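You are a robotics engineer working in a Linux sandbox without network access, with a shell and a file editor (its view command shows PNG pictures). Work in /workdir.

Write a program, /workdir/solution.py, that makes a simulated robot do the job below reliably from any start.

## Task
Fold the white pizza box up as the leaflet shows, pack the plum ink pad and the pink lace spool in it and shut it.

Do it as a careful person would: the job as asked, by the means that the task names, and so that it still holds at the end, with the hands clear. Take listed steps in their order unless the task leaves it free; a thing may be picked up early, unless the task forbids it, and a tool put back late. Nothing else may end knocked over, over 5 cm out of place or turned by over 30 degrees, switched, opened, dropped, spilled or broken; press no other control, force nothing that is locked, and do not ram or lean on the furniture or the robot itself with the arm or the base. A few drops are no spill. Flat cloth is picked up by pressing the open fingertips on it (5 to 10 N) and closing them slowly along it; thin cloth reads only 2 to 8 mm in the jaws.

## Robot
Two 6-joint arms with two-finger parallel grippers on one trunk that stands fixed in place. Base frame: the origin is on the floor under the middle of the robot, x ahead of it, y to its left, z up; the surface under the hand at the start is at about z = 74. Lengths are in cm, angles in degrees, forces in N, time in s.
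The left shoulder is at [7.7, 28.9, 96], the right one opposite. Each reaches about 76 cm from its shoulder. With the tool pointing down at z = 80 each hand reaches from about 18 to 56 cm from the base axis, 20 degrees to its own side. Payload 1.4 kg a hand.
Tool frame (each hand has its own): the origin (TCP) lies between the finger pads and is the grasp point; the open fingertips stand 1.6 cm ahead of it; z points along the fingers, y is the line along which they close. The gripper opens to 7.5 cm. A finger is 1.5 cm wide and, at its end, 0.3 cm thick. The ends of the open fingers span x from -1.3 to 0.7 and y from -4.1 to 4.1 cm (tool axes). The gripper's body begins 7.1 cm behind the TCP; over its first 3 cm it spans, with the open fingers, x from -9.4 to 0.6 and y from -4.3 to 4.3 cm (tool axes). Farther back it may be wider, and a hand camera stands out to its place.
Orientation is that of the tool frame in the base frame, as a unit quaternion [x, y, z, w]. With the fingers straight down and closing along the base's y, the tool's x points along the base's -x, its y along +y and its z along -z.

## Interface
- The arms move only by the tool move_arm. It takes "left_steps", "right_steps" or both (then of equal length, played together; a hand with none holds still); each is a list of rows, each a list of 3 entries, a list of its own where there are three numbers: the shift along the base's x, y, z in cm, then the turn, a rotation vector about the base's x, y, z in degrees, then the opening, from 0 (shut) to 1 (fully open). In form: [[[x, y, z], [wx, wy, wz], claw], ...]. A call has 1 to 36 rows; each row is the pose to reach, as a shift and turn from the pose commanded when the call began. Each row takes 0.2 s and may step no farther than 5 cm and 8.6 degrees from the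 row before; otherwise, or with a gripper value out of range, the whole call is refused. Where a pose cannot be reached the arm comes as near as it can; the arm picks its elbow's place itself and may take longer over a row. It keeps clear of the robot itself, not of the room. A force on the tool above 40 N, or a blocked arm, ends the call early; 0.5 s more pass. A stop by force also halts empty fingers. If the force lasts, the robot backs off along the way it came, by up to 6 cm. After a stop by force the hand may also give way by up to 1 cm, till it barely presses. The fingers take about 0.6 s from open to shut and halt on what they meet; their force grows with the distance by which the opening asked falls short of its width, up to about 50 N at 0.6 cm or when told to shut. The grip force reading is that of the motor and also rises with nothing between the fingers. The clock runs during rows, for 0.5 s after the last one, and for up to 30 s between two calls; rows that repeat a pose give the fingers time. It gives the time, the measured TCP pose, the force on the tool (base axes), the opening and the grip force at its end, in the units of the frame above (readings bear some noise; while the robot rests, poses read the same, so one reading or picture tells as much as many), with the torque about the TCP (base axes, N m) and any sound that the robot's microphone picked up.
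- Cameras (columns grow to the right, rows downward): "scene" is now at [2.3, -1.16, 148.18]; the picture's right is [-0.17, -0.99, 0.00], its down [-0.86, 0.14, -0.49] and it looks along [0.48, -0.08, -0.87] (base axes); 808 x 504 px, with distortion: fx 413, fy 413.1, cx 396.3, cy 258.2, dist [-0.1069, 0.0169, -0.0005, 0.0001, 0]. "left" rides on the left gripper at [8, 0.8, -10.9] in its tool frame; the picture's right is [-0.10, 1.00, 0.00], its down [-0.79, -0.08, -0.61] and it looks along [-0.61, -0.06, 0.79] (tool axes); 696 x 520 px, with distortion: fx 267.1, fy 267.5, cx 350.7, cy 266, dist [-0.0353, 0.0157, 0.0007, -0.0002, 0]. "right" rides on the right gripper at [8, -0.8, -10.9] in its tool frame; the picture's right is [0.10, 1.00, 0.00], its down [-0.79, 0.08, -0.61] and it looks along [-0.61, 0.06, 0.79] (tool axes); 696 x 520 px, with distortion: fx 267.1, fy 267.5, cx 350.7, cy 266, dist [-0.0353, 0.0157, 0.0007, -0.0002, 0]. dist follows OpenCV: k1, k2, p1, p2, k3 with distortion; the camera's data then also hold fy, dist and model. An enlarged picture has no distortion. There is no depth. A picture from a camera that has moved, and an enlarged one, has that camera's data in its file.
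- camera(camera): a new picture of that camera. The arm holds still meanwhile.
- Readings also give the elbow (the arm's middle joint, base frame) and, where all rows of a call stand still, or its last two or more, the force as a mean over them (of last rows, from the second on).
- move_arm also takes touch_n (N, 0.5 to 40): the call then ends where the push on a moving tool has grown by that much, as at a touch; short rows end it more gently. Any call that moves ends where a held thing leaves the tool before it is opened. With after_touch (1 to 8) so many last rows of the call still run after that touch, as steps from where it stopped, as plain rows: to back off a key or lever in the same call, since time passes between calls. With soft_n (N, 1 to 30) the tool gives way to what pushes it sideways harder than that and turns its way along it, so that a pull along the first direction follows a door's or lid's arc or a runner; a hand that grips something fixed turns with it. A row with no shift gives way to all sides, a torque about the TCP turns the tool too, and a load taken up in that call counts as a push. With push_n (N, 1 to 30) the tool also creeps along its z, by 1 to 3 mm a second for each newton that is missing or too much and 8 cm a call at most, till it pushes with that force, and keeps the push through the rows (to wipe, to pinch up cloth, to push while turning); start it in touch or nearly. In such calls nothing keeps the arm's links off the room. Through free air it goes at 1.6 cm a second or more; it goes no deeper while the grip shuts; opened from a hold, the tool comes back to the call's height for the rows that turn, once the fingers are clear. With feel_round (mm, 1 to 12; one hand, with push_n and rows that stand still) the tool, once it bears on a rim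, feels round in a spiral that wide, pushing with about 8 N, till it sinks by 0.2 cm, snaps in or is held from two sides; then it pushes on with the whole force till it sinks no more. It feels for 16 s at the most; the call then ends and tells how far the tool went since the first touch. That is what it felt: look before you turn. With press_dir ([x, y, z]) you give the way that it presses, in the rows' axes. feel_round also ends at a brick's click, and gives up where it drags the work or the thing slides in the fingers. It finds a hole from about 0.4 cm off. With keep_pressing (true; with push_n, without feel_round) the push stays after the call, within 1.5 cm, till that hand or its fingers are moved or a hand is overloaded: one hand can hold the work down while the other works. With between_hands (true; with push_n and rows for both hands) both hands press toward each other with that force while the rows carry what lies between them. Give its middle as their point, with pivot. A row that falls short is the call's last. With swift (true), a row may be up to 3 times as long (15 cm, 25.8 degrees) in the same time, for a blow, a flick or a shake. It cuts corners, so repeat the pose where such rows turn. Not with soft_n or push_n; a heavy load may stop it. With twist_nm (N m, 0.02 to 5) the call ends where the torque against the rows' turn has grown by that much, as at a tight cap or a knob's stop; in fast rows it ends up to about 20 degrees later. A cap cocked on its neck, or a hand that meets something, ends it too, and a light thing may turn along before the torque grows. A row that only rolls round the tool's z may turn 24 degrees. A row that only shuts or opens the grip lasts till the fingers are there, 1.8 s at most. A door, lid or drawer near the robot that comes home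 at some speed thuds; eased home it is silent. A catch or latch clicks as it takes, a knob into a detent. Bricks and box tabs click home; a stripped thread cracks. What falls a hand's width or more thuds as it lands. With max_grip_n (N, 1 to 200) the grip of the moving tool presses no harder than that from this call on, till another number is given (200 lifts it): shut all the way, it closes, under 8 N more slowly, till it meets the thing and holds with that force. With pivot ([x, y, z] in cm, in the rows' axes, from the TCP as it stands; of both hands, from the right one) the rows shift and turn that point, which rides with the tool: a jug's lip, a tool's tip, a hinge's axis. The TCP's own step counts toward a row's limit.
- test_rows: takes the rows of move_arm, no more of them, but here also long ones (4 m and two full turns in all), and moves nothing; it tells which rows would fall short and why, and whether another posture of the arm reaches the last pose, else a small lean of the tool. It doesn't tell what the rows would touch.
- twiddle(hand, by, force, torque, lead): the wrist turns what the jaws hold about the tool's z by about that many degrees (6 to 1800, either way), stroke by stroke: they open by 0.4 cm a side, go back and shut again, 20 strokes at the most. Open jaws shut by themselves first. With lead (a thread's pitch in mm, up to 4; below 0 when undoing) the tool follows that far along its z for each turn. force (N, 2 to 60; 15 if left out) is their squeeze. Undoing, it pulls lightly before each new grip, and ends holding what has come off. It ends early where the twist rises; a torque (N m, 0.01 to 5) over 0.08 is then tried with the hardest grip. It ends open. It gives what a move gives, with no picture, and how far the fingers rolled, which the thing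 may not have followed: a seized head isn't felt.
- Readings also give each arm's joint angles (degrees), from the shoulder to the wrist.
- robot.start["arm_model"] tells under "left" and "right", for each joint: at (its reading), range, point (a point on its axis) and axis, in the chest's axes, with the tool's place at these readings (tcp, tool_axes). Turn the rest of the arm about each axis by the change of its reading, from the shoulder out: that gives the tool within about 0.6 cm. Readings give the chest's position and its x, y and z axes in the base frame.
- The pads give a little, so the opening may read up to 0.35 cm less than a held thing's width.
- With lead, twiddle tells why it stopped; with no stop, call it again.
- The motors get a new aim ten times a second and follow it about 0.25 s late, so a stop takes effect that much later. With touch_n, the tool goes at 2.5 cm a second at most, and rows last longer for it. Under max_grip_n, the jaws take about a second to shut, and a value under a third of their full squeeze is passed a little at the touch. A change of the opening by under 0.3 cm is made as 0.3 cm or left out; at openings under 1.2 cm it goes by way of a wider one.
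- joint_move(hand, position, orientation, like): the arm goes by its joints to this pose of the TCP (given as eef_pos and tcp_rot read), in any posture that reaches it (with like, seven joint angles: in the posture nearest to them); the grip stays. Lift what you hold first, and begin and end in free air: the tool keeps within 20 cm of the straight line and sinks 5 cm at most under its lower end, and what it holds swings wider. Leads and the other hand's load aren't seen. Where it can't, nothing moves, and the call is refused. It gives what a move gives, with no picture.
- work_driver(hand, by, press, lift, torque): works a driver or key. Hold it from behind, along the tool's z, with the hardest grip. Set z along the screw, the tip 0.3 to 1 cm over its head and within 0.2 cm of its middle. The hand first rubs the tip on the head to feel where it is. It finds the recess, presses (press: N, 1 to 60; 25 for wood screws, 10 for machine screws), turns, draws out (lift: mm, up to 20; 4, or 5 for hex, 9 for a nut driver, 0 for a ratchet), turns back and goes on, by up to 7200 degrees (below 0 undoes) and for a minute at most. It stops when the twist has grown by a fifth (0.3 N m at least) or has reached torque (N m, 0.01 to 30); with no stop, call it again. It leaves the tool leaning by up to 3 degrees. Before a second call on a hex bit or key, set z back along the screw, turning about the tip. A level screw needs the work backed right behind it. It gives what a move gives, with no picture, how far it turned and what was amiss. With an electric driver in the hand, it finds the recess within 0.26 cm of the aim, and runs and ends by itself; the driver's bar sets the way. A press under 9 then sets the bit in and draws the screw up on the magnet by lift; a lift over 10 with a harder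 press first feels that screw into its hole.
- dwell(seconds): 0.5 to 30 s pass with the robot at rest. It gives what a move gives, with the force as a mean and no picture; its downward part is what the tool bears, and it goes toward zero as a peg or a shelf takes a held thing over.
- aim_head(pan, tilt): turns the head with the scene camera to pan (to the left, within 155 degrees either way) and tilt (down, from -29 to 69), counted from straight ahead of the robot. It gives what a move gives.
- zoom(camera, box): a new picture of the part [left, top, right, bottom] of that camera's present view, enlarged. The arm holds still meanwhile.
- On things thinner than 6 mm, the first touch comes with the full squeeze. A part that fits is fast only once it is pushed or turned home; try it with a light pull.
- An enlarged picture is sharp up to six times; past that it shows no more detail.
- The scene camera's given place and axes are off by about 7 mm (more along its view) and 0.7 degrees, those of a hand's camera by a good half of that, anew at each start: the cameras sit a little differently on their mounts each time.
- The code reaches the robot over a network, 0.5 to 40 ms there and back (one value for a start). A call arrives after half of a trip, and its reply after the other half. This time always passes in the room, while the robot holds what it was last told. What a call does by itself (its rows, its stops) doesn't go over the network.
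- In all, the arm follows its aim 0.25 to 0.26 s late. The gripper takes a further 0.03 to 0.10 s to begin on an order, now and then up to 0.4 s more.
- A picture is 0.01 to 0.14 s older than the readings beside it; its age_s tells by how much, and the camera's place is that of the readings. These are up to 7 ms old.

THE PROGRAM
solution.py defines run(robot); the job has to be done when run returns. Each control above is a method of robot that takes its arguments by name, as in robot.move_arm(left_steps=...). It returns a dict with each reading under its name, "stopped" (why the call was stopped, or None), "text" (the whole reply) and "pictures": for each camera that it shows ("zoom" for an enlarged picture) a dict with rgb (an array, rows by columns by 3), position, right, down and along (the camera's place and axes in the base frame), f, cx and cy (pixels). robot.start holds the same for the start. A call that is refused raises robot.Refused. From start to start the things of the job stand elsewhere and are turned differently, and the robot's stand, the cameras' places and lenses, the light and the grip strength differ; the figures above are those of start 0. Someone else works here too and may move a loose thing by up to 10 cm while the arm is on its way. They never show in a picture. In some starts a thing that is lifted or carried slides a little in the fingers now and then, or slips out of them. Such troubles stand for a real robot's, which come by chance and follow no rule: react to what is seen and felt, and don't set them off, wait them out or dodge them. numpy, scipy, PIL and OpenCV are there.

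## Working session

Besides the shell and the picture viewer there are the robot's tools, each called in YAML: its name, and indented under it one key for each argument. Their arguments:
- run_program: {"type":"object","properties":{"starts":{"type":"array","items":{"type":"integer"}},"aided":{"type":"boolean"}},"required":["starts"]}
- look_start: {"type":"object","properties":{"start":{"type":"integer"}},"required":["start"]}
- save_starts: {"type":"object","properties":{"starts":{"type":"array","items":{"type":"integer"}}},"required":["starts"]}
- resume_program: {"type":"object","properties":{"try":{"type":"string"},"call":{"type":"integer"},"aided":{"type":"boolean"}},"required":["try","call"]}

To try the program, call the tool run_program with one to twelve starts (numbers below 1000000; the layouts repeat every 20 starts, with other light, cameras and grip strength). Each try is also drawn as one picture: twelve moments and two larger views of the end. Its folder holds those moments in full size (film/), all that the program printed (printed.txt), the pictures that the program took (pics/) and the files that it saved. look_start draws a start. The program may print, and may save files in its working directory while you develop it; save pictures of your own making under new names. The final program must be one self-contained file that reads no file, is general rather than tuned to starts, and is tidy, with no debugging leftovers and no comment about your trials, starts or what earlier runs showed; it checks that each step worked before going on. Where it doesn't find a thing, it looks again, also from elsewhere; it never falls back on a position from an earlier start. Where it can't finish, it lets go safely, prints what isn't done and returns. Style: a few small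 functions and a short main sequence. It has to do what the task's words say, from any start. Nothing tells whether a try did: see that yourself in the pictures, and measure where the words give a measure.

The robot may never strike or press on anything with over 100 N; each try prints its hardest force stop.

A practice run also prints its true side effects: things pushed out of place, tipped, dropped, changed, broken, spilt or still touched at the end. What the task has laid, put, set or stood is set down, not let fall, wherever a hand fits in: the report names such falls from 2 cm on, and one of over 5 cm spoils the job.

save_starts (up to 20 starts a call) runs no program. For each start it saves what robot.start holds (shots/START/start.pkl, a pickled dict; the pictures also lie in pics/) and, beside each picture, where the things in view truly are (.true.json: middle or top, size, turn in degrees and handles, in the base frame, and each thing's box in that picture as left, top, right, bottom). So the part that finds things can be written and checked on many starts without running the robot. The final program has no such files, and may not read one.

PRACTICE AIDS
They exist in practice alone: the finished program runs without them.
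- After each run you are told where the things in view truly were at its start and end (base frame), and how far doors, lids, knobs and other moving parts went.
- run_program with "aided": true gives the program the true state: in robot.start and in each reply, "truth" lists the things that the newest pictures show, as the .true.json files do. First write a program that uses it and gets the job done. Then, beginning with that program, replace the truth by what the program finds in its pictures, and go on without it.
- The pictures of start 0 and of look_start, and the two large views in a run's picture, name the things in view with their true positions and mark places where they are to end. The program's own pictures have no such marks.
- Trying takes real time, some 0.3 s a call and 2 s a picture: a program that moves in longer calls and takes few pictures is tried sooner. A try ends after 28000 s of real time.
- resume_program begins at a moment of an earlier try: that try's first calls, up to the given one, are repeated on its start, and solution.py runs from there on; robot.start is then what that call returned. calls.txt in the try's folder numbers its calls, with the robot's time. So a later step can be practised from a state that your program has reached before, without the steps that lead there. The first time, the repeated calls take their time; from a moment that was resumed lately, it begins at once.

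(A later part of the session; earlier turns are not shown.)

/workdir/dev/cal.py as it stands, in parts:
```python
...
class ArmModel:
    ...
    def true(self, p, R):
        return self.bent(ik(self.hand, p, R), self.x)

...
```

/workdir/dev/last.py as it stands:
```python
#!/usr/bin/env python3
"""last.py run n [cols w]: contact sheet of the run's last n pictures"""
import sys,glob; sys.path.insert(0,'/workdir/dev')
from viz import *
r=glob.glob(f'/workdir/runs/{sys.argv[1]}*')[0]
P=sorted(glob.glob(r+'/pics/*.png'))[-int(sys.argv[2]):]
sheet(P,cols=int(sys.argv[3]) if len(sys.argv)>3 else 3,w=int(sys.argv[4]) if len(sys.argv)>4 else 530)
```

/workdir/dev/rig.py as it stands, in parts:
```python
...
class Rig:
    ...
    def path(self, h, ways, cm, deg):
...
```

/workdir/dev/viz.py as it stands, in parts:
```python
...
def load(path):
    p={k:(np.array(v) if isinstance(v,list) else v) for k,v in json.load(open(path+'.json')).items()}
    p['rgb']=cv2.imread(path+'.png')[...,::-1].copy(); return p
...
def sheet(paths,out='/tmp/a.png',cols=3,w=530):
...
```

resume_program:
  try: "051_start17"
  call: 142
  aided: true

```text
start 17: the program ran to its end; ended at 502 s after 31 calls; force stops 0; side effects: none; picture: runs/057_start17/film.png
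truly, at the start (base frame, cm): white pizza box middle [36.2, 5.1, 74.1], turned 178.0 degrees; plum ink pad middle [47.3, 34.3, 74.8], turned -69.0 degrees; white pizza box inside top [36.2, 4.9, 74.3], turned 178.0 degrees; pink lace spool middle [47.8, -30.7, 74.9], turned -83.0 degrees; white pizza box wall top middle [36.7, 18.2, 74.1], turned to -0.0 degrees (shut 90.0, open 0.0); white pizza box front wall middle [36.6, 15.4, 74.1], turned to -0.0 degrees (shut 90.0, open 0.0); white pizza box inner wall middle [36.8, 20.9, 74.1], turned to 0.0 degrees (shut 90.0, open 0.0); white pizza box lid middle [35.5, -15.0, 74.1], turned to 0.0 degrees (shut 90.0, open 0.0); white pizza box back wall middle [35.8, -5.2, 74.1], turned to -0.0 degrees (shut 90.0, open 0.0); white pizza box right lid wing middle [25.4, -14.9, 74.1], turned to 0.0 degrees (shut 90.0, open 0.0); white pizza box right back ear middle [24.8, -4.8, 74.1], turned to 0.0 degrees (shut 90.0, open 0.0); white pizza box right front ear middle [25.5, 16.0, 74.1], turned to -0.0 degrees (shut 90.0, open 0.0); white pizza box left front ear middle [47.6, 15.2, 74.1], turned to -0.0 degrees (shut 90.0, open 0.0); white pizza box lid flap middle [35.1, -24.3, 74.1], turned to 0.0 degrees (shut 90.0, open 0.0); white pizza box left lid wing middle [45.5, -15.7, 74.1], turned to 0.0 degrees (shut 90.0, open 0.0); white pizza box left back ear middle [46.9, -5.6, 74.1], turned to 0.0 degrees (shut 90.0, open 0.0)
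truly, at the end (base frame, cm): white pizza box middle [40.2, 9.6, 74.2], turned -178.0 degrees; plum ink pad middle [47.3, 34.3, 74.8], turned -69.0 degrees; white pizza box inside top [40.2, 9.4, 74.3], turned -178.0 degrees; pink lace spool middle [47.8, -30.7, 74.9], turned -83.0 degrees; white pizza box wall top middle [39.9, 17.2, 79.0], turned to 80.2 degrees (shut 90.0, open 0.0); white pizza box front wall middle [39.9, 17.5, 76.6], turned to 89.5 degrees (shut 90.0, open 0.0); white pizza box inner wall middle [39.9, 16.8, 76.7], turned to 98.9 degrees (shut 90.0, open 0.0); white pizza box lid flap middle [40.0, 16.4, 76.6], turned to 85.7 degrees (shut 90.0, open 0.0); white pizza box right front ear middle [34.2, 17.0, 76.6], turned to 89.6 degrees (shut 90.0, open 0.0); white pizza box lid middle [40.2, 8.9, 78.8], turned to 94.0 degrees (shut 90.0, open 0.0); white pizza box left lid wing middle [48.4, 9.4, 76.9], turned to 89.5 degrees (shut 90.0, open 0.0); white pizza box left side middle [48.8, 9.9, 76.6], turned to 89.5 degrees (shut 90.0, open 0.0); white pizza box right lid wing middle [32.0, 8.9, 76.9], turned to 90.0 degrees (shut 90.0, open 0.0); white pizza box right side middle [31.5, 9.3, 76.6], turned to 89.5 degrees (shut 90.0, open 0.0); white pizza box back wall middle [40.4, 1.6, 76.6], turned to 87.5 degrees (shut 90.0, open 0.0); white pizza box left back ear middle [46.4, 2.2, 76.6], turned to 89.6 degrees (shut 90.0, open 0.0)
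truly, parts that move: white pizza box wall top turns from 90 (shut) to 0 (open) degrees: -0 at the start, -0 to 80.2 on the way, 80.2 at the end; white pizza box front wall turns from 90 (shut) to 0 (open) degrees: -0 at the start, -0 to 90.5 on the way, 89.5 at the end; white pizza box inner wall turns from 90 (shut) to 0 (open) degrees: 0 at the start, 0 to 100.3 on the way, 98.9 at the end; white pizza box lid turns from 90 (shut) to 0 (open) degrees: 0 at the start, 0 to 94 on the way, 94 at the end; white pizza box back wall turns from 90 (shut) to 0 (open) degrees: -0 at the start, -0 to 90.7 on the way, 87.5 at the end; white pizza box right lid wing turns from 90 (shut) to 0 (open) degrees: 0 at the start, 0 to 90.2 on the way, 90 at the end; white pizza box right back ear turns from 90 (shut) to 0 (open) degrees: 0 at the start, 0 to 93.9 on the way, 93.9 at the end; white pizza box right front ear turns from 90 (shut) to 0 (open) degrees: -0 at the start, -0 to 90.1 on the way, 89.6 at the end
look#145 box[0.1 0.2 -0. ] 0 t0 far=89 near=89 fFe=90 nFe=90 nBe=85 front=90 top=80 inner=100 lid=2 fW=90 nW=90
grip#146 R[0.98 -23.57 14.38] f[-0.2 -0.3 0.5]|2 w0.2 box[0.1 0. 0.1] 0 t0 
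flap#147 R[1.09 -21.37 13.76] f[0.9 -2.3 -1.9]|6 w0.2 box[0. 0. -0.] 0 t0 lid=4 flap=104
rest#149 R[1.04 -20.15 19.24] f[-0.5 0.3 1.1]|4 w4.0 box[0. -0.1 -0. ] 0 t0 lid=2 flap=61
look#151 box[0. -0.1 -0. ] 0 t0 fBe=85 back=42
MARK flap 151
look#153 box[0. 0. -0.] 0 t0 
MARK open 153
stop#154 L[0.08 7.98 4.65] f[-0.3 1.5 0.7]|3 w0.9 R[-0.26 -19.54 5.75] f[-0.2 -0.2 -0.6]|3 w7.5 box[0. -0.2 -0. ] 0 t0 
MARK stop 154
up#155 L[-0.02 7.82 4.74] f[0.4 -2.5 0.2]|3 w0.9 R[-0.06 -6.98 7.69] f[0. 3.3 -0.9]|8 w7.5 box[0.1 -0.6 1.2] 1 t8 fBe=90 nBe=90 back=90 lid=16
MARK backup 156
l=40#157 L[0.03 7.86 4.74] f[0.4 -3.4 -0.1]|4 w0.9 R[-0.25 -5.98 6.68] f[0.1 2.1 -0.7]|4 w7.5 box[0.1 -0.4 0.8] 1 t6 lid=45
l=52#158 L[0.02 7.85 4.73] f[0.2 -3. 0. ]|3 w0.9 R[-0.22 -5.31 6.29] f[-0. 0.2 0.9]|3 w7.5 box[0.1 0. 0.1] 1 t0 lid=54
l=65#159 L[0.03 7.85 4.73] f[0.2 -3. 0. ]|4 w0.9 R[-0.19 -4.84 5.74] f[-0.1 1.5 0.2]|6 w7.5 box[0.1 0. 0.1] 1 t0 lid=66
MARK half 160
ready#161 L[-0.04 9.08 9.95] f[1.2 -1.6 -0.3]|4 w0.0 R[-0.06 -4.98 5.63] f[-0.1 -0.9 -0.1]|3 w7.5 box[0.2 -0.2 -0. ] 1 t0 lid=68
MARK tuck 161
tuck#162 L[-0.18 6.55 9. ] f[0.5 -5.2 -1.5]|5 w0.0 R[-0.03 -4.72 5.87] f[0.1 3.2 0.1]|4 w7.5 box[0.2 0.1 -0. ] 1 t0 flap=95
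l=80#164 L[-0.15 7.02 5.22] f[-0.4 -1. -0.8]|6 w0.0 R[-0.13 -4.32 5.1 ] f[0. 4.3 -3.4]|7 w7.5 box[0.2 0.1 0.1] 1 t0 lid=81 flap=99
left off#166 L[-0.02 13.56 12.18] f[-0.9 2.5 2.5]|3 w1.0 R[-0.29 -4.82 4.7 ] f[0.1 0.5 -2.8]|3 w7.5 box[-0.1 3. -0. ] 2 t0 back=87 lid=84 flap=92
l=92#167 L[-0. 13.55 12.19] f[-0.9 2.5 2.5]|2 w1.0 R[-0.22 -3.87 4.39] f[0.3 2.3 -13.4]|17 w7.5 box[0.1 3.5 -0. ] 2 t0 fBe=94 nBe=94 back=91 lid=91 flap=89
MARK down 168
free#170 box[0.1 3.5 0.1] 2 t0 back=88 lid=94 flap=86
look#171 box[0.1 3.5 0.1] 2 t0 
MARK free 171
later#173 box[0.1 3.5 0.1] 2 t0 
87.5 94.0
```

```bash
cd /workdir
python3 dev/last.py 057 9
```

```text
(no output)
```

View /tmp/a.png

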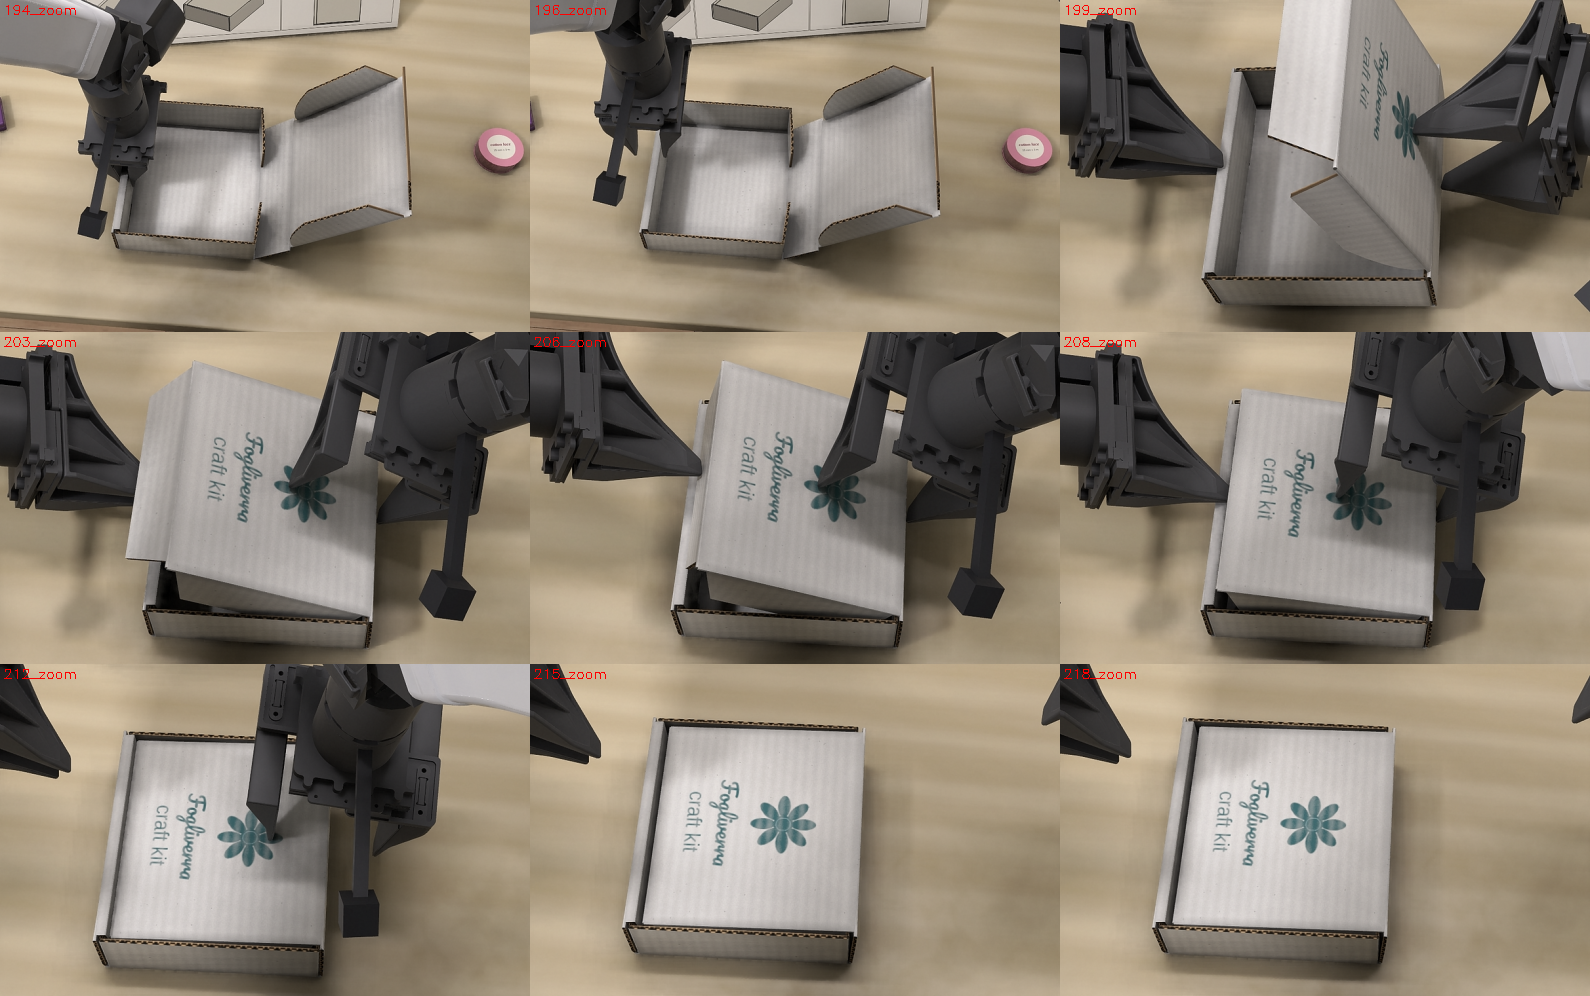

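```bash
cd /workdir && cat dev/kin.py dev/cal.py
```

```text
import numpy as np
from scipy.spatial.transform import Rotation as Rot
DOWN = np.diag([-1.0, 1.0, -1.0])
SIGN = {"left": 1, "right": -1}
LIMITS = np.array([[-148, 173], [-88, 118], [2, 169], [-88, 88], [2, 178], [-118, 118]], float)
WRIST_TO_TCP = np.array([4.4, 0.0, 16.63])

def rot(axis, deg):
    axis = np.eye(3)["xyz".index(axis)] if isinstance(axis, str) else np.asarray(axis, float)
    return Rot.from_rotvec(axis / np.linalg.norm(axis) * np.radians(deg)).as_matrix()

def unit(v):
    return np.asarray(v, float) / np.linalg.norm(v)

def frame(z, y):
    z = unit(z); y = unit(np.asarray(y, float) - np.dot(y, z) * z)
    return np.column_stack([np.cross(y, z), y, z])

def links(hand, q):
    s = SIGN[hand]
    Rb = rot("z", -s * q[0])
    sh = np.array([6, 30 * s, 96.0]) + Rb @ [2, 0, 0]
    el = sh + Rb @ rot("y", q[1]) @ [0, 0, 26.4]
    wr = el + Rb @ rot("y", q[1] + q[2] - 90) @ [24.5, 0, 6.0]
    Rp = Rb @ rot("y", q[1] + q[2] + q[3] - 180)
    w = wr + Rp @ [0, 0, -7.4]
    R = Rp @ rot("x", s * (q[4] - 90)) @ rot("z", s * q[5]) @ DOWN
    return sh, el, wr, w, w + R @ WRIST_TO_TCP, R

def ik(hand, p, R):
    s = SIGN[hand]
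    w = np.asarray(p, float) - R @ WRIST_TO_TCP - [6, 30 * s, 96]
    psi = np.degrees(np.arctan2(w[1], w[0]))
    pitch, a, b = Rot.from_matrix(rot("z", -psi) @ R @ DOWN).as_euler("YXZ", degrees=True)
    r = np.hypot(w[0], w[1]) - 2 + 7.4 * np.sin(np.radians(pitch))
    z = w[2] + 7.4 * np.cos(np.radians(pitch))
    l1, l2, d = 26.4, np.hypot(24.5, 6), np.hypot(r, z)
    if not abs(l1 - l2) + 1 < d < l1 + l2 - 0.3:
        return None
    q2 = np.degrees(np.arctan2(r, z) - np.arccos((l1**2 + d**2 - l2**2) / (2 * l1 * d)))
    q3 = 180 - np.degrees(np.arccos((l1**2 + l2**2 - d**2) / (2 * l1 * l2))) + np.degrees(np.arctan2(6, 24.5))
    return np.array([-s * psi, q2, q3, pitch + 180 - q2 - q3, 90 + s * a, s * b])

def margin(hand, p, R):
    q = ik(hand, p, R)
    return -99.0 if q is None else float(np.minimum(q - LIMITS[:, 0], LIMITS[:, 1] - q).min())
import cv2
from scipy.ndimage import map_coordinates
from scipy.optimize import least_squares
TIP = np.array([0.62, 0.0, 1.52])

def turn(vector):
    return Rot.from_rotvec(np.array(vector, float), degrees=True).as_matrix()

def turn_of(R):
    return Rot.from_matrix(R).as_rotvec(degrees=True)

class Camera:
    def __init__(self, picture):
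        self.rgb = picture["rgb"]
        self.p = np.array(picture["position"], float)
        self.R = Rot.from_matrix(np.column_stack([picture[k] for k in ("right", "down", "along")])).as_matrix()
        self.f = np.array([picture["f"], picture.get("fy", picture["f"])], float)
        self.c = np.array([picture["cx"], picture["cy"]], float)
        self.dist = np.array(picture.get("dist", np.zeros(5)), float)

    def at(self, p, R):
        other = Camera.__new__(Camera)
        other.__dict__.update(self.__dict__, p=p, R=R)
        return other

    def nudged(self, x, centre):
        R = turn(x[3:])
        return self.at(centre + R @ (self.p - centre) + x[:3], R @ self.R)

    def pixels(self, points):
        d = (np.atleast_2d(points) - self.p) @ self.R
        xy = d[:, :2] / np.maximum(d[:, 2:], 1e-3)
        r2 = np.minimum((xy**2).sum(1, keepdims=True), 4.0)
        k1, k2, p1, p2 = self.dist[:4]
        skew = 2 * xy[:, :1] * xy[:, 1:] * [p1, p2] + (r2 + 2 * xy**2) * [p2, p1]
        return self.c + self.f * (xy * (1 + k1 * r2 + k2 * r2**2) + skew)

    def rays(self, pixels):
        K = np.array([[self.f[0], 0, self.c[0]], [0, self.f[1], self.c[1]], [0, 0, 1]])
        xy = cv2.undistortPoints(np.array(pixels, float).reshape(-1, 1, 2), K, self.dist).reshape(-1, 2)
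        return np.column_stack([xy, np.ones(len(xy))]) @ self.R.T

    def on_level(self, pixels, z):
        d = self.rays(pixels)
        return self.p + d * ((z - self.p[2]) / d[:, 2:])

def sample(image, pixels):
    return map_coordinates(image, [pixels[..., 1], pixels[..., 0]], order=1, cval=np.nan)

def flat_outline():
    polygons = [np.array(panel[3], np.float32) for panel in PANELS.values()]
    points, normals = [], []
    for polygon in polygons:
        for a, b in zip(polygon, np.roll(polygon, -1, 0)):
            count = int(np.linalg.norm(b - a) / 0.5)
            n = unit([(b - a)[1], (a - b)[0]])
            for t in (np.arange(count) + 0.5) / max(count, 1):
                x = a + (b - a) * t
                if count > 1 and all(cv2.pointPolygonTest(other, tuple(map(float, x + n * d)), False) < 0 for other in polygons for d in (0.15, 0.5, 0.9)):
                    points.append([*x, HALF_CARD])
                    normals.append([*n, 0])
    return np.array(points), np.array(normals)

OUTLINE, OUTWARD = flat_outline()

def fit_flat(cam, centre, box, ranges, cm, deg):
    """Moves the camera about centre till the flat blank's outline lies on the picture's edges."""
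    X, N = OUTLINE @ box[1].T + box[0], OUTWARD @ box[1].T
    image = cv2.GaussianBlur(cam.rgb.astype(np.float32), (0, 0), 0.8)
    blue, whiteness = image[..., 2], 900 * image[..., 2] / (image.sum(2) + 1)
    dark = cv2.dilate((image.max(2) < 0.3 * np.percentile(image, 90)).astype(np.float32), np.ones((5, 5)))
    x, prior = np.zeros(6), np.repeat([1 / cm, 1 / deg], 3)
    for reach in ranges:
        now = cam.nudged(x, centre)
        at = now.pixels(X)
        along = now.pixels(X + 0.05 * np.cross([0, 0, 1], N)) - at
        n = along[:, ::-1] * [1, -1] / (np.linalg.norm(along, axis=1, keepdims=True) + 1e-9)
        n *= np.sign(((now.pixels(X + 0.05 * N) - at) * n).sum(1))[:, None]
        line = at[:, None] + n[:, None] * np.arange(-reach, reach + 0.1, 0.25)[None, :, None]
        source, gap = (whiteness, 2) if reach > 4 else (blue, 1)
        step = np.nan_to_num(sample(source, line - gap * n[:, None]) - sample(source, line + gap * n[:, None]))
        step[sample(dark, line) > 0] = 0
        ok = (step.max(1) > 10) & ((X - now.p) @ now.R[:, 2] > 0.45 * np.linalg.norm(X - now.p, axis=1))
        found = line[np.arange(len(X)), step.argmax(1)][ok]
        miss = lambda y: ((cam.nudged(y, centre).pixels(X[ok]) - found) * n[ok]).sum(1)
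        scale = max(0.5, reach / 4)
        for _ in range(4):
            r = miss(x)
            J = np.column_stack([(miss(x + 1e-3 * e) - r) / 1e-3 for e in np.eye(6)])
            w = 1 / (1 + (r / scale) ** 2) / (4 * scale) ** 2
            info = J.T @ (J * w[:, None])
            x = x - np.linalg.solve(info + np.diag(prior**2), J.T @ (w * r) + prior**2 * x)
    return cam.nudged(x, centre), info, int((abs(miss(x)) < 1).sum())

class ArmModel:
    """Where the tool and its camera truly are, for a pose as the motors read it."""
    MEAN = np.r_[np.zeros(11), 0.25, 0.55, 0.9, -0.5, np.zeros(6)]
    SPREAD = np.r_[2.0, 2.0, 2.0, 0.7, 1.2, 2.0, 2.0, 2.0, 4.0, 3.0, 3.0, 0.15, 0.2, 0.2, 0.3, 0.35, 0.35, 0.35, 0.4, 0.4, 0.4]

    def __init__(self, hand):
        self.hand, self.x = hand, self.MEAN.copy()

    def bent(self, q, x):
        wrist = -np.sin(np.radians(q[1] + q[2] + q[3] - 180))
        elbow = 0.7 * np.cos(np.radians(q[1] + q[2] - 104)) + 0.3 * wrist
        sag = x[11:15] * [np.sin(np.radians(q[1])) + elbow, elbow, wrist, np.sin(np.radians(q[4] - 90))]
        p, R = links(self.hand, q + x[5:11] + np.r_[0, sag, 0])[4:]
        foot, lean = np.array([6, 30 * SIGN[self.hand], 92.0]), turn([x[3], x[4], 0])
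        return foot + x[:3] + lean @ (p - foot), lean @ R

    def true(self, p, R):
        return self.bent(ik(self.hand, p, R), self.x)

    def order(self, p, R):
        """The pose to command so that the tool truly gets to p, R."""
        aim_p, aim_R = np.array(p, float), R
        for _ in range(4):
            got_p, got_R = self.true(aim_p, aim_R)
            aim_p, aim_R = aim_p + p - got_p, R @ got_R.T @ aim_R
        return aim_p, aim_R

    def mounted(self, cam, read, tool, x):
        p, R = read[1].T @ (cam.p - read[0]) + x[15:18], turn(x[18:]) @ read[1].T @ cam.R
        return cam.at(tool[0] + tool[1] @ p, tool[1] @ R)

    def camera(self, cam, read):
        return self.mounted(cam, read, self.true(*read), self.x)

    def learn(self, tips, views):
        def residuals(z):
            x = self.MEAN + z * self.SPREAD
            out = [z]
            for cam, read, corners, pixels in tips:
                out.append((self.mounted(cam, read, (np.zeros(3), np.eye(3)), x).pixels(corners) - pixels).ravel() / 0.5)
            for cam, read, q, seen, centre, root in views:
                now = self.mounted(cam, read, self.bent(q, x), x)
                R = now.R @ seen.R.T
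                out.append(root @ np.r_[now.p - centre - R @ (seen.p - centre), turn_of(R)])
            return np.concatenate(out)
        result = least_squares(residuals, (self.x - self.MEAN) / self.SPREAD, loss="soft_l1", f_scale=2.5, max_nfev=6)
        self.x = self.MEAN + result.x * self.SPREAD
        return result.fun

def finger_corners(cam, read, width):
    """The two fingertips' corners in the tool frame and in the hand camera's picture."""
    corners = TIP + np.outer([-1, 1], [0, width / 2 + 0.12, 0])
    pixels = []
    for x, y in (cam.pixels(read[0] + corners @ read[1].T) - 20).astype(int):
        grey = cv2.resize(cam.rgb[y:y + 48, x:x + 40].astype(np.float32).mean(2), None, fx=6, fy=6, interpolation=cv2.INTER_CUBIC)
        _, labels = cv2.connectedComponents((grey < (np.percentile(grey, 3) + np.median(grey[:40])) / 2).astype(np.uint8))
        rows, columns = np.nonzero(labels == np.bincount(labels[-1], minlength=2)[1:].argmax() + 1)
        pixels.append([x + (columns[rows < rows.min() + 15].mean() + 0.5) / 6 - 0.5, y + rows.min() / 6 - 0.5])
    return corners, np.array(pixels)

def view_of_blank(model, cam, read, box, ranges, cm, deg):
    centre = model.true(*read)[0]
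    seen, info, hits = fit_flat(model.camera(cam, read), centre, box, ranges, cm, deg)
    spread = np.linalg.inv(info + 1e-3 * np.eye(6)) + np.diag(np.repeat([0.08, 0.12], 3) ** 2)
    return (cam, read, ik(model.hand, *read), seen, centre, np.linalg.cholesky(np.linalg.inv(spread)).T), hits
```

```bash
cd /workdir && for f in e25 e26 e27 e28 e29; do echo "## $f"; cat dev/$f.py; done; cat dev/chk.py
```

```text
## e25
def run(robot):
    g = rig17(robot); g.expect = {}
    drag(g, (41, 6), N=7)
    for s, name, h, spot, tilt, jobs in ((-1, "near", "right", (7, 0), 12, "f"), (1, "far", "left", (-6.5, 0), 10, "fp"), (-1, "near", "right", (2.5, 1), 6, "p")):
        o = OTHER[h]; at = ((s * 8.65, .3 * SIGN[h]), (s, 0), 4.8, 90 * SIGN[h])
        hold(g, o, *spot, N=19, push=(6 * s, 0), tilt=tilt, lean=38); g.show("held", [o]); g.mark("held" + name + jobs)
        if "f" in jobs:
            for N in (13, 15):
                g.track(); flick(g, h, *at, N)
                if g.angle(name) > 6: break
            else: return
            g.expect[name] = 20
        if "p" in jobs:
            g.track(); push_wall(g, h, *at, g.angle(name), 140, 8); g.expect[name] = 84
        go(g, h, [g.way((s * 12, 4 * SIGN[h], 11), attitude(90 * SIGN[h], 35))]); park(g, h); unhold(g, o); g.track()
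    park(g, o)
    g.snap(half=130); g.mark("sides")
    for h, t, tag in (("left", 1, "F"), ("right", -1, "B")):
        hold(g, OTHER[h], 0, -11 * t, N=10); g.track()
        for s, name in ((1, "f"), (-1, "n")):
            push_ear(g, h, s, t, g.angle(name + tag + "e") - 5, 142, side=g.angle("far" if s > 0 else "near"))
        park(g, h); unhold(g, OTHER[h]); park(g, OTHER[h]); g.mark("ears" + tag); g.track()
    g.snap(half=130)
    if min(g.angle("fFe"), g.angle("nFe")) < 60 and g.angle("fFe") != 15: return
    g.expect.update({f"{a} {b} ear": 82 for a in ("far", "near") for b in ("front", "back")})
    hold(g, "right", 0, -5, N=16, push=(0, 4), lean=25); g.track(); g.mark("heldfront")
    flick(g, "left", (-1, 7.9), (0, 1), 10.05, 180, 9, top=30, step=2.5, lean=25); g.mark("front15")
    g.track(); roll_front(g, g.angle("front") + .5 * g.angle("top") + .45 * g.angle("inner"))
    park(g, "left"); g.snap(half=130); g.mark("rolled")
## e26
def run(robot):
    g = rig17(robot); g.expect = {"far": 84, "near": 84}
    for h, t, tag in (("left", 1, "F"), ("right", -1, "B")):
        hold(g, OTHER[h], 0, -11 * t, N=8, lean=30)
        for s, name in ((1, "far"), (-1, "near")):
            g.track(); twist_ear(g, h, s, side=g.angle(name))
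            g.expect[f"{name} {'front' if t > 0 else 'back'} ear"] = 84
        park(g, h); unhold(g, OTHER[h]); park(g, OTHER[h]); g.mark("ears" + tag); g.track()
    g.snap(half=130)
    if min(g.angle("fFe"), g.angle("nFe")) < 60 and g.angle("fFe") != 15: return
    hold(g, "right", 0, -4.5, N=16, push=(0, 4), lean=25); g.track(); g.mark("heldfront")
    flick(g, "left", (0, 7.9), (0, 1), 10.05, 180, 9, top=30, step=2.5, lean=25); g.mark("front15")
    g.track(); roll_front(g, g.angle("front") + .5 * g.angle("top") + .45 * g.angle("inner"))
    park(g, "left"); g.snap(half=130); g.mark("rolled")
## e27
def run(robot):
    g = rig17(robot); g.expect = {"far": 84, "near": 84, **{f"{a} {b} ear": 82 for a in ("far", "near") for b in ("front", "back")}}
    g.front = (-1, 17); g.track()
    hold(g, "right", 0, -4, N=16, push=(0, 4), lean=32); g.track()
    flick(g, "left", (0, 7.9), (0, 1), 10.05, 180, 9, top=30, step=2.5, lean=25)
    g.track(); lift_front(g); g.mark("lifted")
    if g.angle("front") < 25 and g.angle("front") != 15: return
    g.track(); roll_front(g)
    park(g, "left"); g.snap(half=130); g.mark("rolled")
## e28
def on_inner(top, inner, r, N=0, T=0):
    (c1, n1), (c, n) = cs(top), cs(top + inner)
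    return np.array([7.9 - .68 * n1 - r * n + .14 * c, .14 + 4.82 + .68 * c1 + r * c + .14 * n]), N * np.array([-c, -n]) + T * np.array([-n, c])

def run(robot):
    g = rig17(robot); g.expect = {"far": 84, "near": 84, **{f"{a} {b} ear": 82 for a in ("far", "near") for b in ("front", "back")}}
    g.front = (-1, 17); g.track(); h = "left"
    W = lambda v, w, opening, tilt, f=(0, 0): front_way(g, v, w, opening, tilt, -1, f)
    def P(top, inner, r, N, T, opening=7, tilt=24):
        (v, w), f = on_inner(top, inner, r, N, T)
        return W(v + .2, w, opening, tilt, f)
    go(g, h, [W(18, 12, 5, 20), W(18, 6.2, 5, 20)])
    go(g, h, [W(13, 6.2, 5, 20), W(10.5, 6.4, 5, 20, (-2, 0)), W(8.5, 6.6, 6, 22, (-4, 0))], cm=1.2); g.show("at", [h], -1)
    for top, N in ((40, 9), (55, 14), (70, 17), (85, 19), (92, 21)):
        go(g, h, [P(top, 10, 1.3, N, .15 * N)] * 2, cm=.6); g.show(f"top={top}", [h], -1)
    g.call("dwell", seconds=5); g.show("dwelt", [h], -1); g.mark("pressed")
    for inner, r, N in ((15, 2.0, 16), (25, 2.8, 12), (35, 3.4, 10)):
        go(g, h, [P(90, inner, r, N, .8 * N, 6, 22)] * 2, cm=.6); g.show(f"inner={inner}", [h], -1)
    g.mark("slid")
    for inner in (45, 60, 72, 82):
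        (v, w), f = on_inner(88, inner, 3.5, 8, 4); tilt = np.interp(inner, (35, 60, 82), (20, 10, 0))
        go(g, h, [W(v, w, (8.1 - v) / cs(tilt)[0], tilt, (0, f[1]))] * 3, cm=.6); g.show(f"inner={inner}", [h], -1)
    g.mark("nearly")
    go(g, h, [front_way(g, 7.56, 1.3, 0, 0, 0, (0, -3))] * 6, max_grip_n=25); g.show("pinched", [h], -1); g.mark("pinched")
    go(g, h, [front_way(g, 7.56, 1.0, 0, 0, 0, (0, -12))] * 3); g.show("pulled", [h], -1)
    go(g, h, [front_way(g, 7.56, w, 3, 0, 0) for w in (1.3, 1.3, 1.3, 1.3)]); g.show("released", [])
## e29
def run(robot):
    g = rig17(robot); g.expect = {"far": 84, "near": 84, **{f"{a} {b} ear": 82 for a in ("far", "near") for b in ("front", "back")}}
    g.front = (-1, 17); h = "left"
    for opening in (1.7, 1.3, 0.9, 0.55):
        go(g, h, [front_way(g, 7.56, 1.3, opening, 0, 0, (0, -3))] * 4, max_grip_n=200); g.show(f"o={opening} grip={g.last['left_grip_force']}", [h], -1)
    print(g.last["text"][:1500])
    g.mark("pinched")
    go(g, h, [front_way(g, 7.56, 1.3, 4.5, 0, 0)] * 5); g.show("released", [])
    go(g, h, [front_way(g, 7.56, 12, 4.5, 0, 0)]); g.show("released", [])
    park(g, "left"); unhold(g, "right") if hasattr(g, "held") else go(g, "right", [g.way((0, -4, 10), attitude(-90, 32))]); park(g, "right"); g.snap(half=130); g.show("end", []); g.mark("rolled")
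"""Offline clearances (dry run only)."""
COLL = np.load('/workdir/dev/coll.npy'); BODY = np.load('/workdir/dev/body.npz'); BS, BP = BODY['s'], BODY['plate']
def _frames(h, p, R):
    q = ik(h, p, R); L = links(h, q); Rb = rot('z', -SIGN[h] * q[0])
    return [(L[3], R), (L[3], Rb @ rot('y', q[1] + q[2] + q[3] - 180)), (L[2], Rb @ rot('y', q[1] + q[2] - 90))]
def _pts(S, F): return np.array([F[int(s[0])][0] + F[int(s[0])][1] @ s[1:4] for s in S])
def arm_gap(L, Rr):
    A, B = _pts(COLL, _frames('left', *L)), _pts(COLL, _frames('right', *Rr))
    return (np.linalg.norm(A[:, None] - B[None], axis=2) - COLL[:, 4][:, None] - COLL[:, 4][None]).min()
def body_gap(h, p, R):
    F = _frames(h, p, R); F[0] = (p, R); P = _pts(BS, F); dx, dz = P[:, 0] - BP[0], P[:, 2] - BP[1]
    return (np.hypot(np.maximum(dx, 0), np.maximum(dz, 0)) + np.minimum(np.maximum(dx, dz), 0) - BS[:, 4]).min()
def hand_cloud(claw):
    """points of the hand other than the last 2 cm of the fingers, tool frame; with labels"""
    out = []
    for s in (1, -1):
        for z in (-.5, -1.5, -2.5, -3.5, -4.5):
            for x in np.linspace(.5, np.interp(z, (-5, -3.5, 1.5), (-9.4, -6.5, -1.1)), 5):
                for t in (0, np.interp(z, (-4.5, 1.5), (2.5, .25))): out.append((x, s * (claw * 3.75 + t), z, 0))
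    for x in np.linspace(-9.4, .6, 8):
        for y in np.linspace(-4.3, 4.3, 7):
            for z in (-5.3, -8): out.append((x, y, z, 1))
    for d in np.ndindex(3, 3, 3): out.append((8.4 + (d[0] - 1) * 1.7, (d[1] - 1) * 2.2, -11.5 + (d[2] - 1) * 1.7, 2))
    for z in (-10, -13, -16, -19):
        for a in range(0, 360, 45): out.append((-4.4 + 3.6 * np.cos(np.radians(a)), 3.6 * np.sin(np.radians(a)), z, 3))
    return np.array(out)
def box_gap(X, angles):
    """distance of box-frame points to the nearest panel"""
    best = (99, '', 0)
    for name, (R, t) in placed(angles).items():
        Y = (X - t) @ R; poly = np.array(PANELS[name][3]); a, b = poly, np.roll(poly, -1, 0); e = b - a
        d = Y[:, None, :2] - a; k = np.clip((d * e).sum(2) / (e * e).sum(1), 0, 1)
        side = np.linalg.norm(d - k[..., None] * e, axis=2).min(1)
        inside = (((a[:, 1] > Y[:, 1:2]) != (b[:, 1] > Y[:, 1:2])) & (Y[:, :1] < a[:, 0] + (Y[:, 1:2] - a[:, 1]) * e[:, 0] / (e[:, 1] + 1e-12))).sum(1) % 2 == 1
        dist = np.hypot(np.where(inside, 0, side), Y[:, 2]) - .14
        if dist.min() < best[0]: best = (dist.min(), name, dist.argmin())
    return best

def full_gap(L, Rr, cl, cr):
    P = []
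    for h, (p, R), c in (('left', L, cl), ('right', Rr, cr)):
        C = hand_cloud(c); C = C[(C[:, 3] < 3)][::2]
        F = [(p + R @ np.array([x, s * (c * 3.75 + 2.5), -4.5])) for x in (.5, -3, -6, -9.4) for s in (1, -1)]
        P.append((np.vstack([_pts(COLL, _frames(h, p, R)), p + C[:, :3] @ R.T, F]), np.r_[COLL[:, 4], np.zeros(len(C) + 8)]))
    return (np.linalg.norm(P[0][0][:, None] - P[1][0][None], axis=2) - P[0][1][:, None] - P[1][1][None]).min()
```

```bash
cd /workdir && ls shots/0 shots/0/pics && python3 - <<'E'
import sys; sys.path.insert(0,'dev')
from viz import *
ims=[]
for i in range(20):
    s=pickle.load(open(f'shots/{i}/start.pkl','rb')); im=s['pictures']['scene']['rgb'].copy(); cv2.putText(im,str(i),(5,30),0,1,(255,0,0),2); ims.append(im)
    T=json.load(open(f'shots/{i}/pics/000_scene.true.json')); T=T['things'] if isinstance(T,dict) else T
    d={t['name']:t for t in T}
    print(i,s.get('head pan, tilt') or [ (k,v) for k,v in s.items() if 'head' in k], {k[:14]:(np.round(v['centre'][:2],0).tolist(),v.get('yaw')) for k,v in d.items() if 'centre' in v and ('pizza box ' not in k)})
sheet(ims,cols=4,w=480)
print(s.keys())
E
```

```text
shots/0:
pics
start.pkl

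shots/0/pics:
000_left.json
000_left.png
000_left.true.json
000_right.json
000_right.png
000_right.true.json
000_scene.json
000_scene.png
000_scene.true.json
0 [-9.6, 60.6] {'white pizza bo': ([42.0, 3.0], -176.0), 'plum ink pad': ([51.0, 29.0], -57.0), 'pink lace spoo': ([51.0, -40.0], -86.0)}
1 [1.4, 57.1] {'white pizza bo': ([32.0, -1.0], -158.0), 'plum ink pad': ([32.0, 28.0], -97.0), 'pink lace spoo': ([35.0, -39.0], -55.0)}
2 [-20.7, 66.7] {'white pizza bo': ([31.0, -10.0], 155.0), 'plum ink pad': ([36.0, 18.0], -82.0), 'pink lace spoo': ([32.0, -50.0], -100.0)}
3 [-14.8, 67.0] {'white pizza bo': ([33.0, -2.0], -173.0), 'plum ink pad': ([33.0, 26.0], -114.0), 'pink lace spoo': ([30.0, -41.0], -97.0)}
4 [-3.7, 65.5] {'white pizza bo': ([42.0, -6.0], -180.0), 'plum ink pad': ([50.0, 22.0], -97.0), 'pink lace spoo': ([53.0, -41.0], -101.0), 'pink t-shirt': ([66.0, 46.0], None)}
5 [2.9, 60.3] {'white pizza bo': ([46.0, 5.0], -164.0), 'plum ink pad': ([50.0, 38.0], -108.0), 'pink lace spoo': ([46.0, -35.0], -99.0)}
6 [1.0, 55.9] {'white pizza bo': ([51.0, 12.0], -169.0), 'plum ink pad': ([57.0, 42.0], -116.0), 'pink lace spoo': ([51.0, -31.0], -113.0)}
7 [6.8, 63.5] {'white pizza bo': ([38.0, 10.0], -169.0), 'plum ink pad': ([41.0, 36.0], -80.0), 'pink lace spoo': ([38.0, -29.0], -93.0)}
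8 [-1.6, 59.1] {'white pizza bo': ([47.0, 3.0], 160.0), 'plum ink pad': ([40.0, 27.0], -59.0), 'pink lace spoo': ([42.0, -35.0], -94.0)}
9 [-3.8, 64.5] {'white pizza bo': ([37.0, -6.0], 176.0), 'plum ink pad': ([41.0, 21.0], -128.0), 'pink lace spoo': ([47.0, -43.0], -82.0)}
10 [3.2, 68.2] {'white pizza bo': ([28.0, 0.0], -177.0), 'plum ink pad': ([36.0, 26.0], -66.0), 'pink lace spoo': ([32.0, -38.0], -82.0)}
11 [2.7, 61.8] {'white pizza bo': ([42.0, 14.0], 170.0), 'plum ink pad': ([41.0, 41.0], -79.0), 'pink lace spoo': ([40.0, -30.0], -73.0)}
12 [6.3, 48.7] {'white pizza bo': ([43.0, 2.0], -172.0), 'plum ink pad': ([53.0, 28.0], -77.0), 'pink lace spoo': ([52.0, -36.0], -102.0)}
13 [-9.1, 61.2] {'white pizza bo': ([42.0, -8.0], -163.0), 'plum ink pad': ([47.0, 21.0], -114.0), 'pink lace spoo': ([49.0, -50.0], -99.0)}
14 [3.0, 69.9] {'white pizza bo': ([27.0, 3.0], -162.0), 'plum ink pad': ([32.0, 35.0], -51.0), 'pink lace spoo': ([36.0, -36.0], -87.0)}
15 [0.4, 62.6] {'white pizza bo': ([27.0, 3.0], -161.0), 'plum ink pad': ([33.0, 38.0], -57.0), 'pink lace spoo': ([38.0, -35.0], -106.0)}
16 [-3.0, 65.0] {'white pizza bo': ([28.0, 4.0], 169.0), 'plum ink pad': ([36.0, 31.0], -66.0), 'pink lace spoo': ([36.0, -39.0], -123.0), 'kit box leafle': ([59.0, -10.0], -96.0), 'pink t-shirt': ([52.0, 51.0], None)}
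17 [2.3, 63.0] {'white pizza bo': ([36.0, 5.0], 178.0), 'plum ink pad': ([47.0, 34.0], -69.0), 'pink lace spoo': ([48.0, -31.0], -83.0)}
18 [5.2, 65.0] {'white pizza bo': ([36.0, 6.0], 157.0), 'plum ink pad': ([41.0, 32.0], -90.0), 'pink lace spoo': ([37.0, -38.0], -86.0)}
19 [-15.1, 64.1] {'white pizza bo': ([36.0, -15.0], 164.0), 'plum ink pad': ([45.0, 19.0], -110.0), 'pink lace spoo': ([45.0, -49.0], -109.0)}
dict_keys(['stopped', 'text', 't', 'left_eef_pos', 'left_tcp_rot', 'left_wrist_force', 'left_moment', 'left_width', 'left_grip_force', 'left_joint angles', 'left_elbow', 'right_eef_pos', 'right_tcp_rot', 'right_wrist_force', 'right_moment', 'right_width', 'right_grip_force', 'right_joint angles', 'right_elbow', 'chest position', 'chest axes', 'head pan, tilt', 'pictures', 'arm_model'])
```

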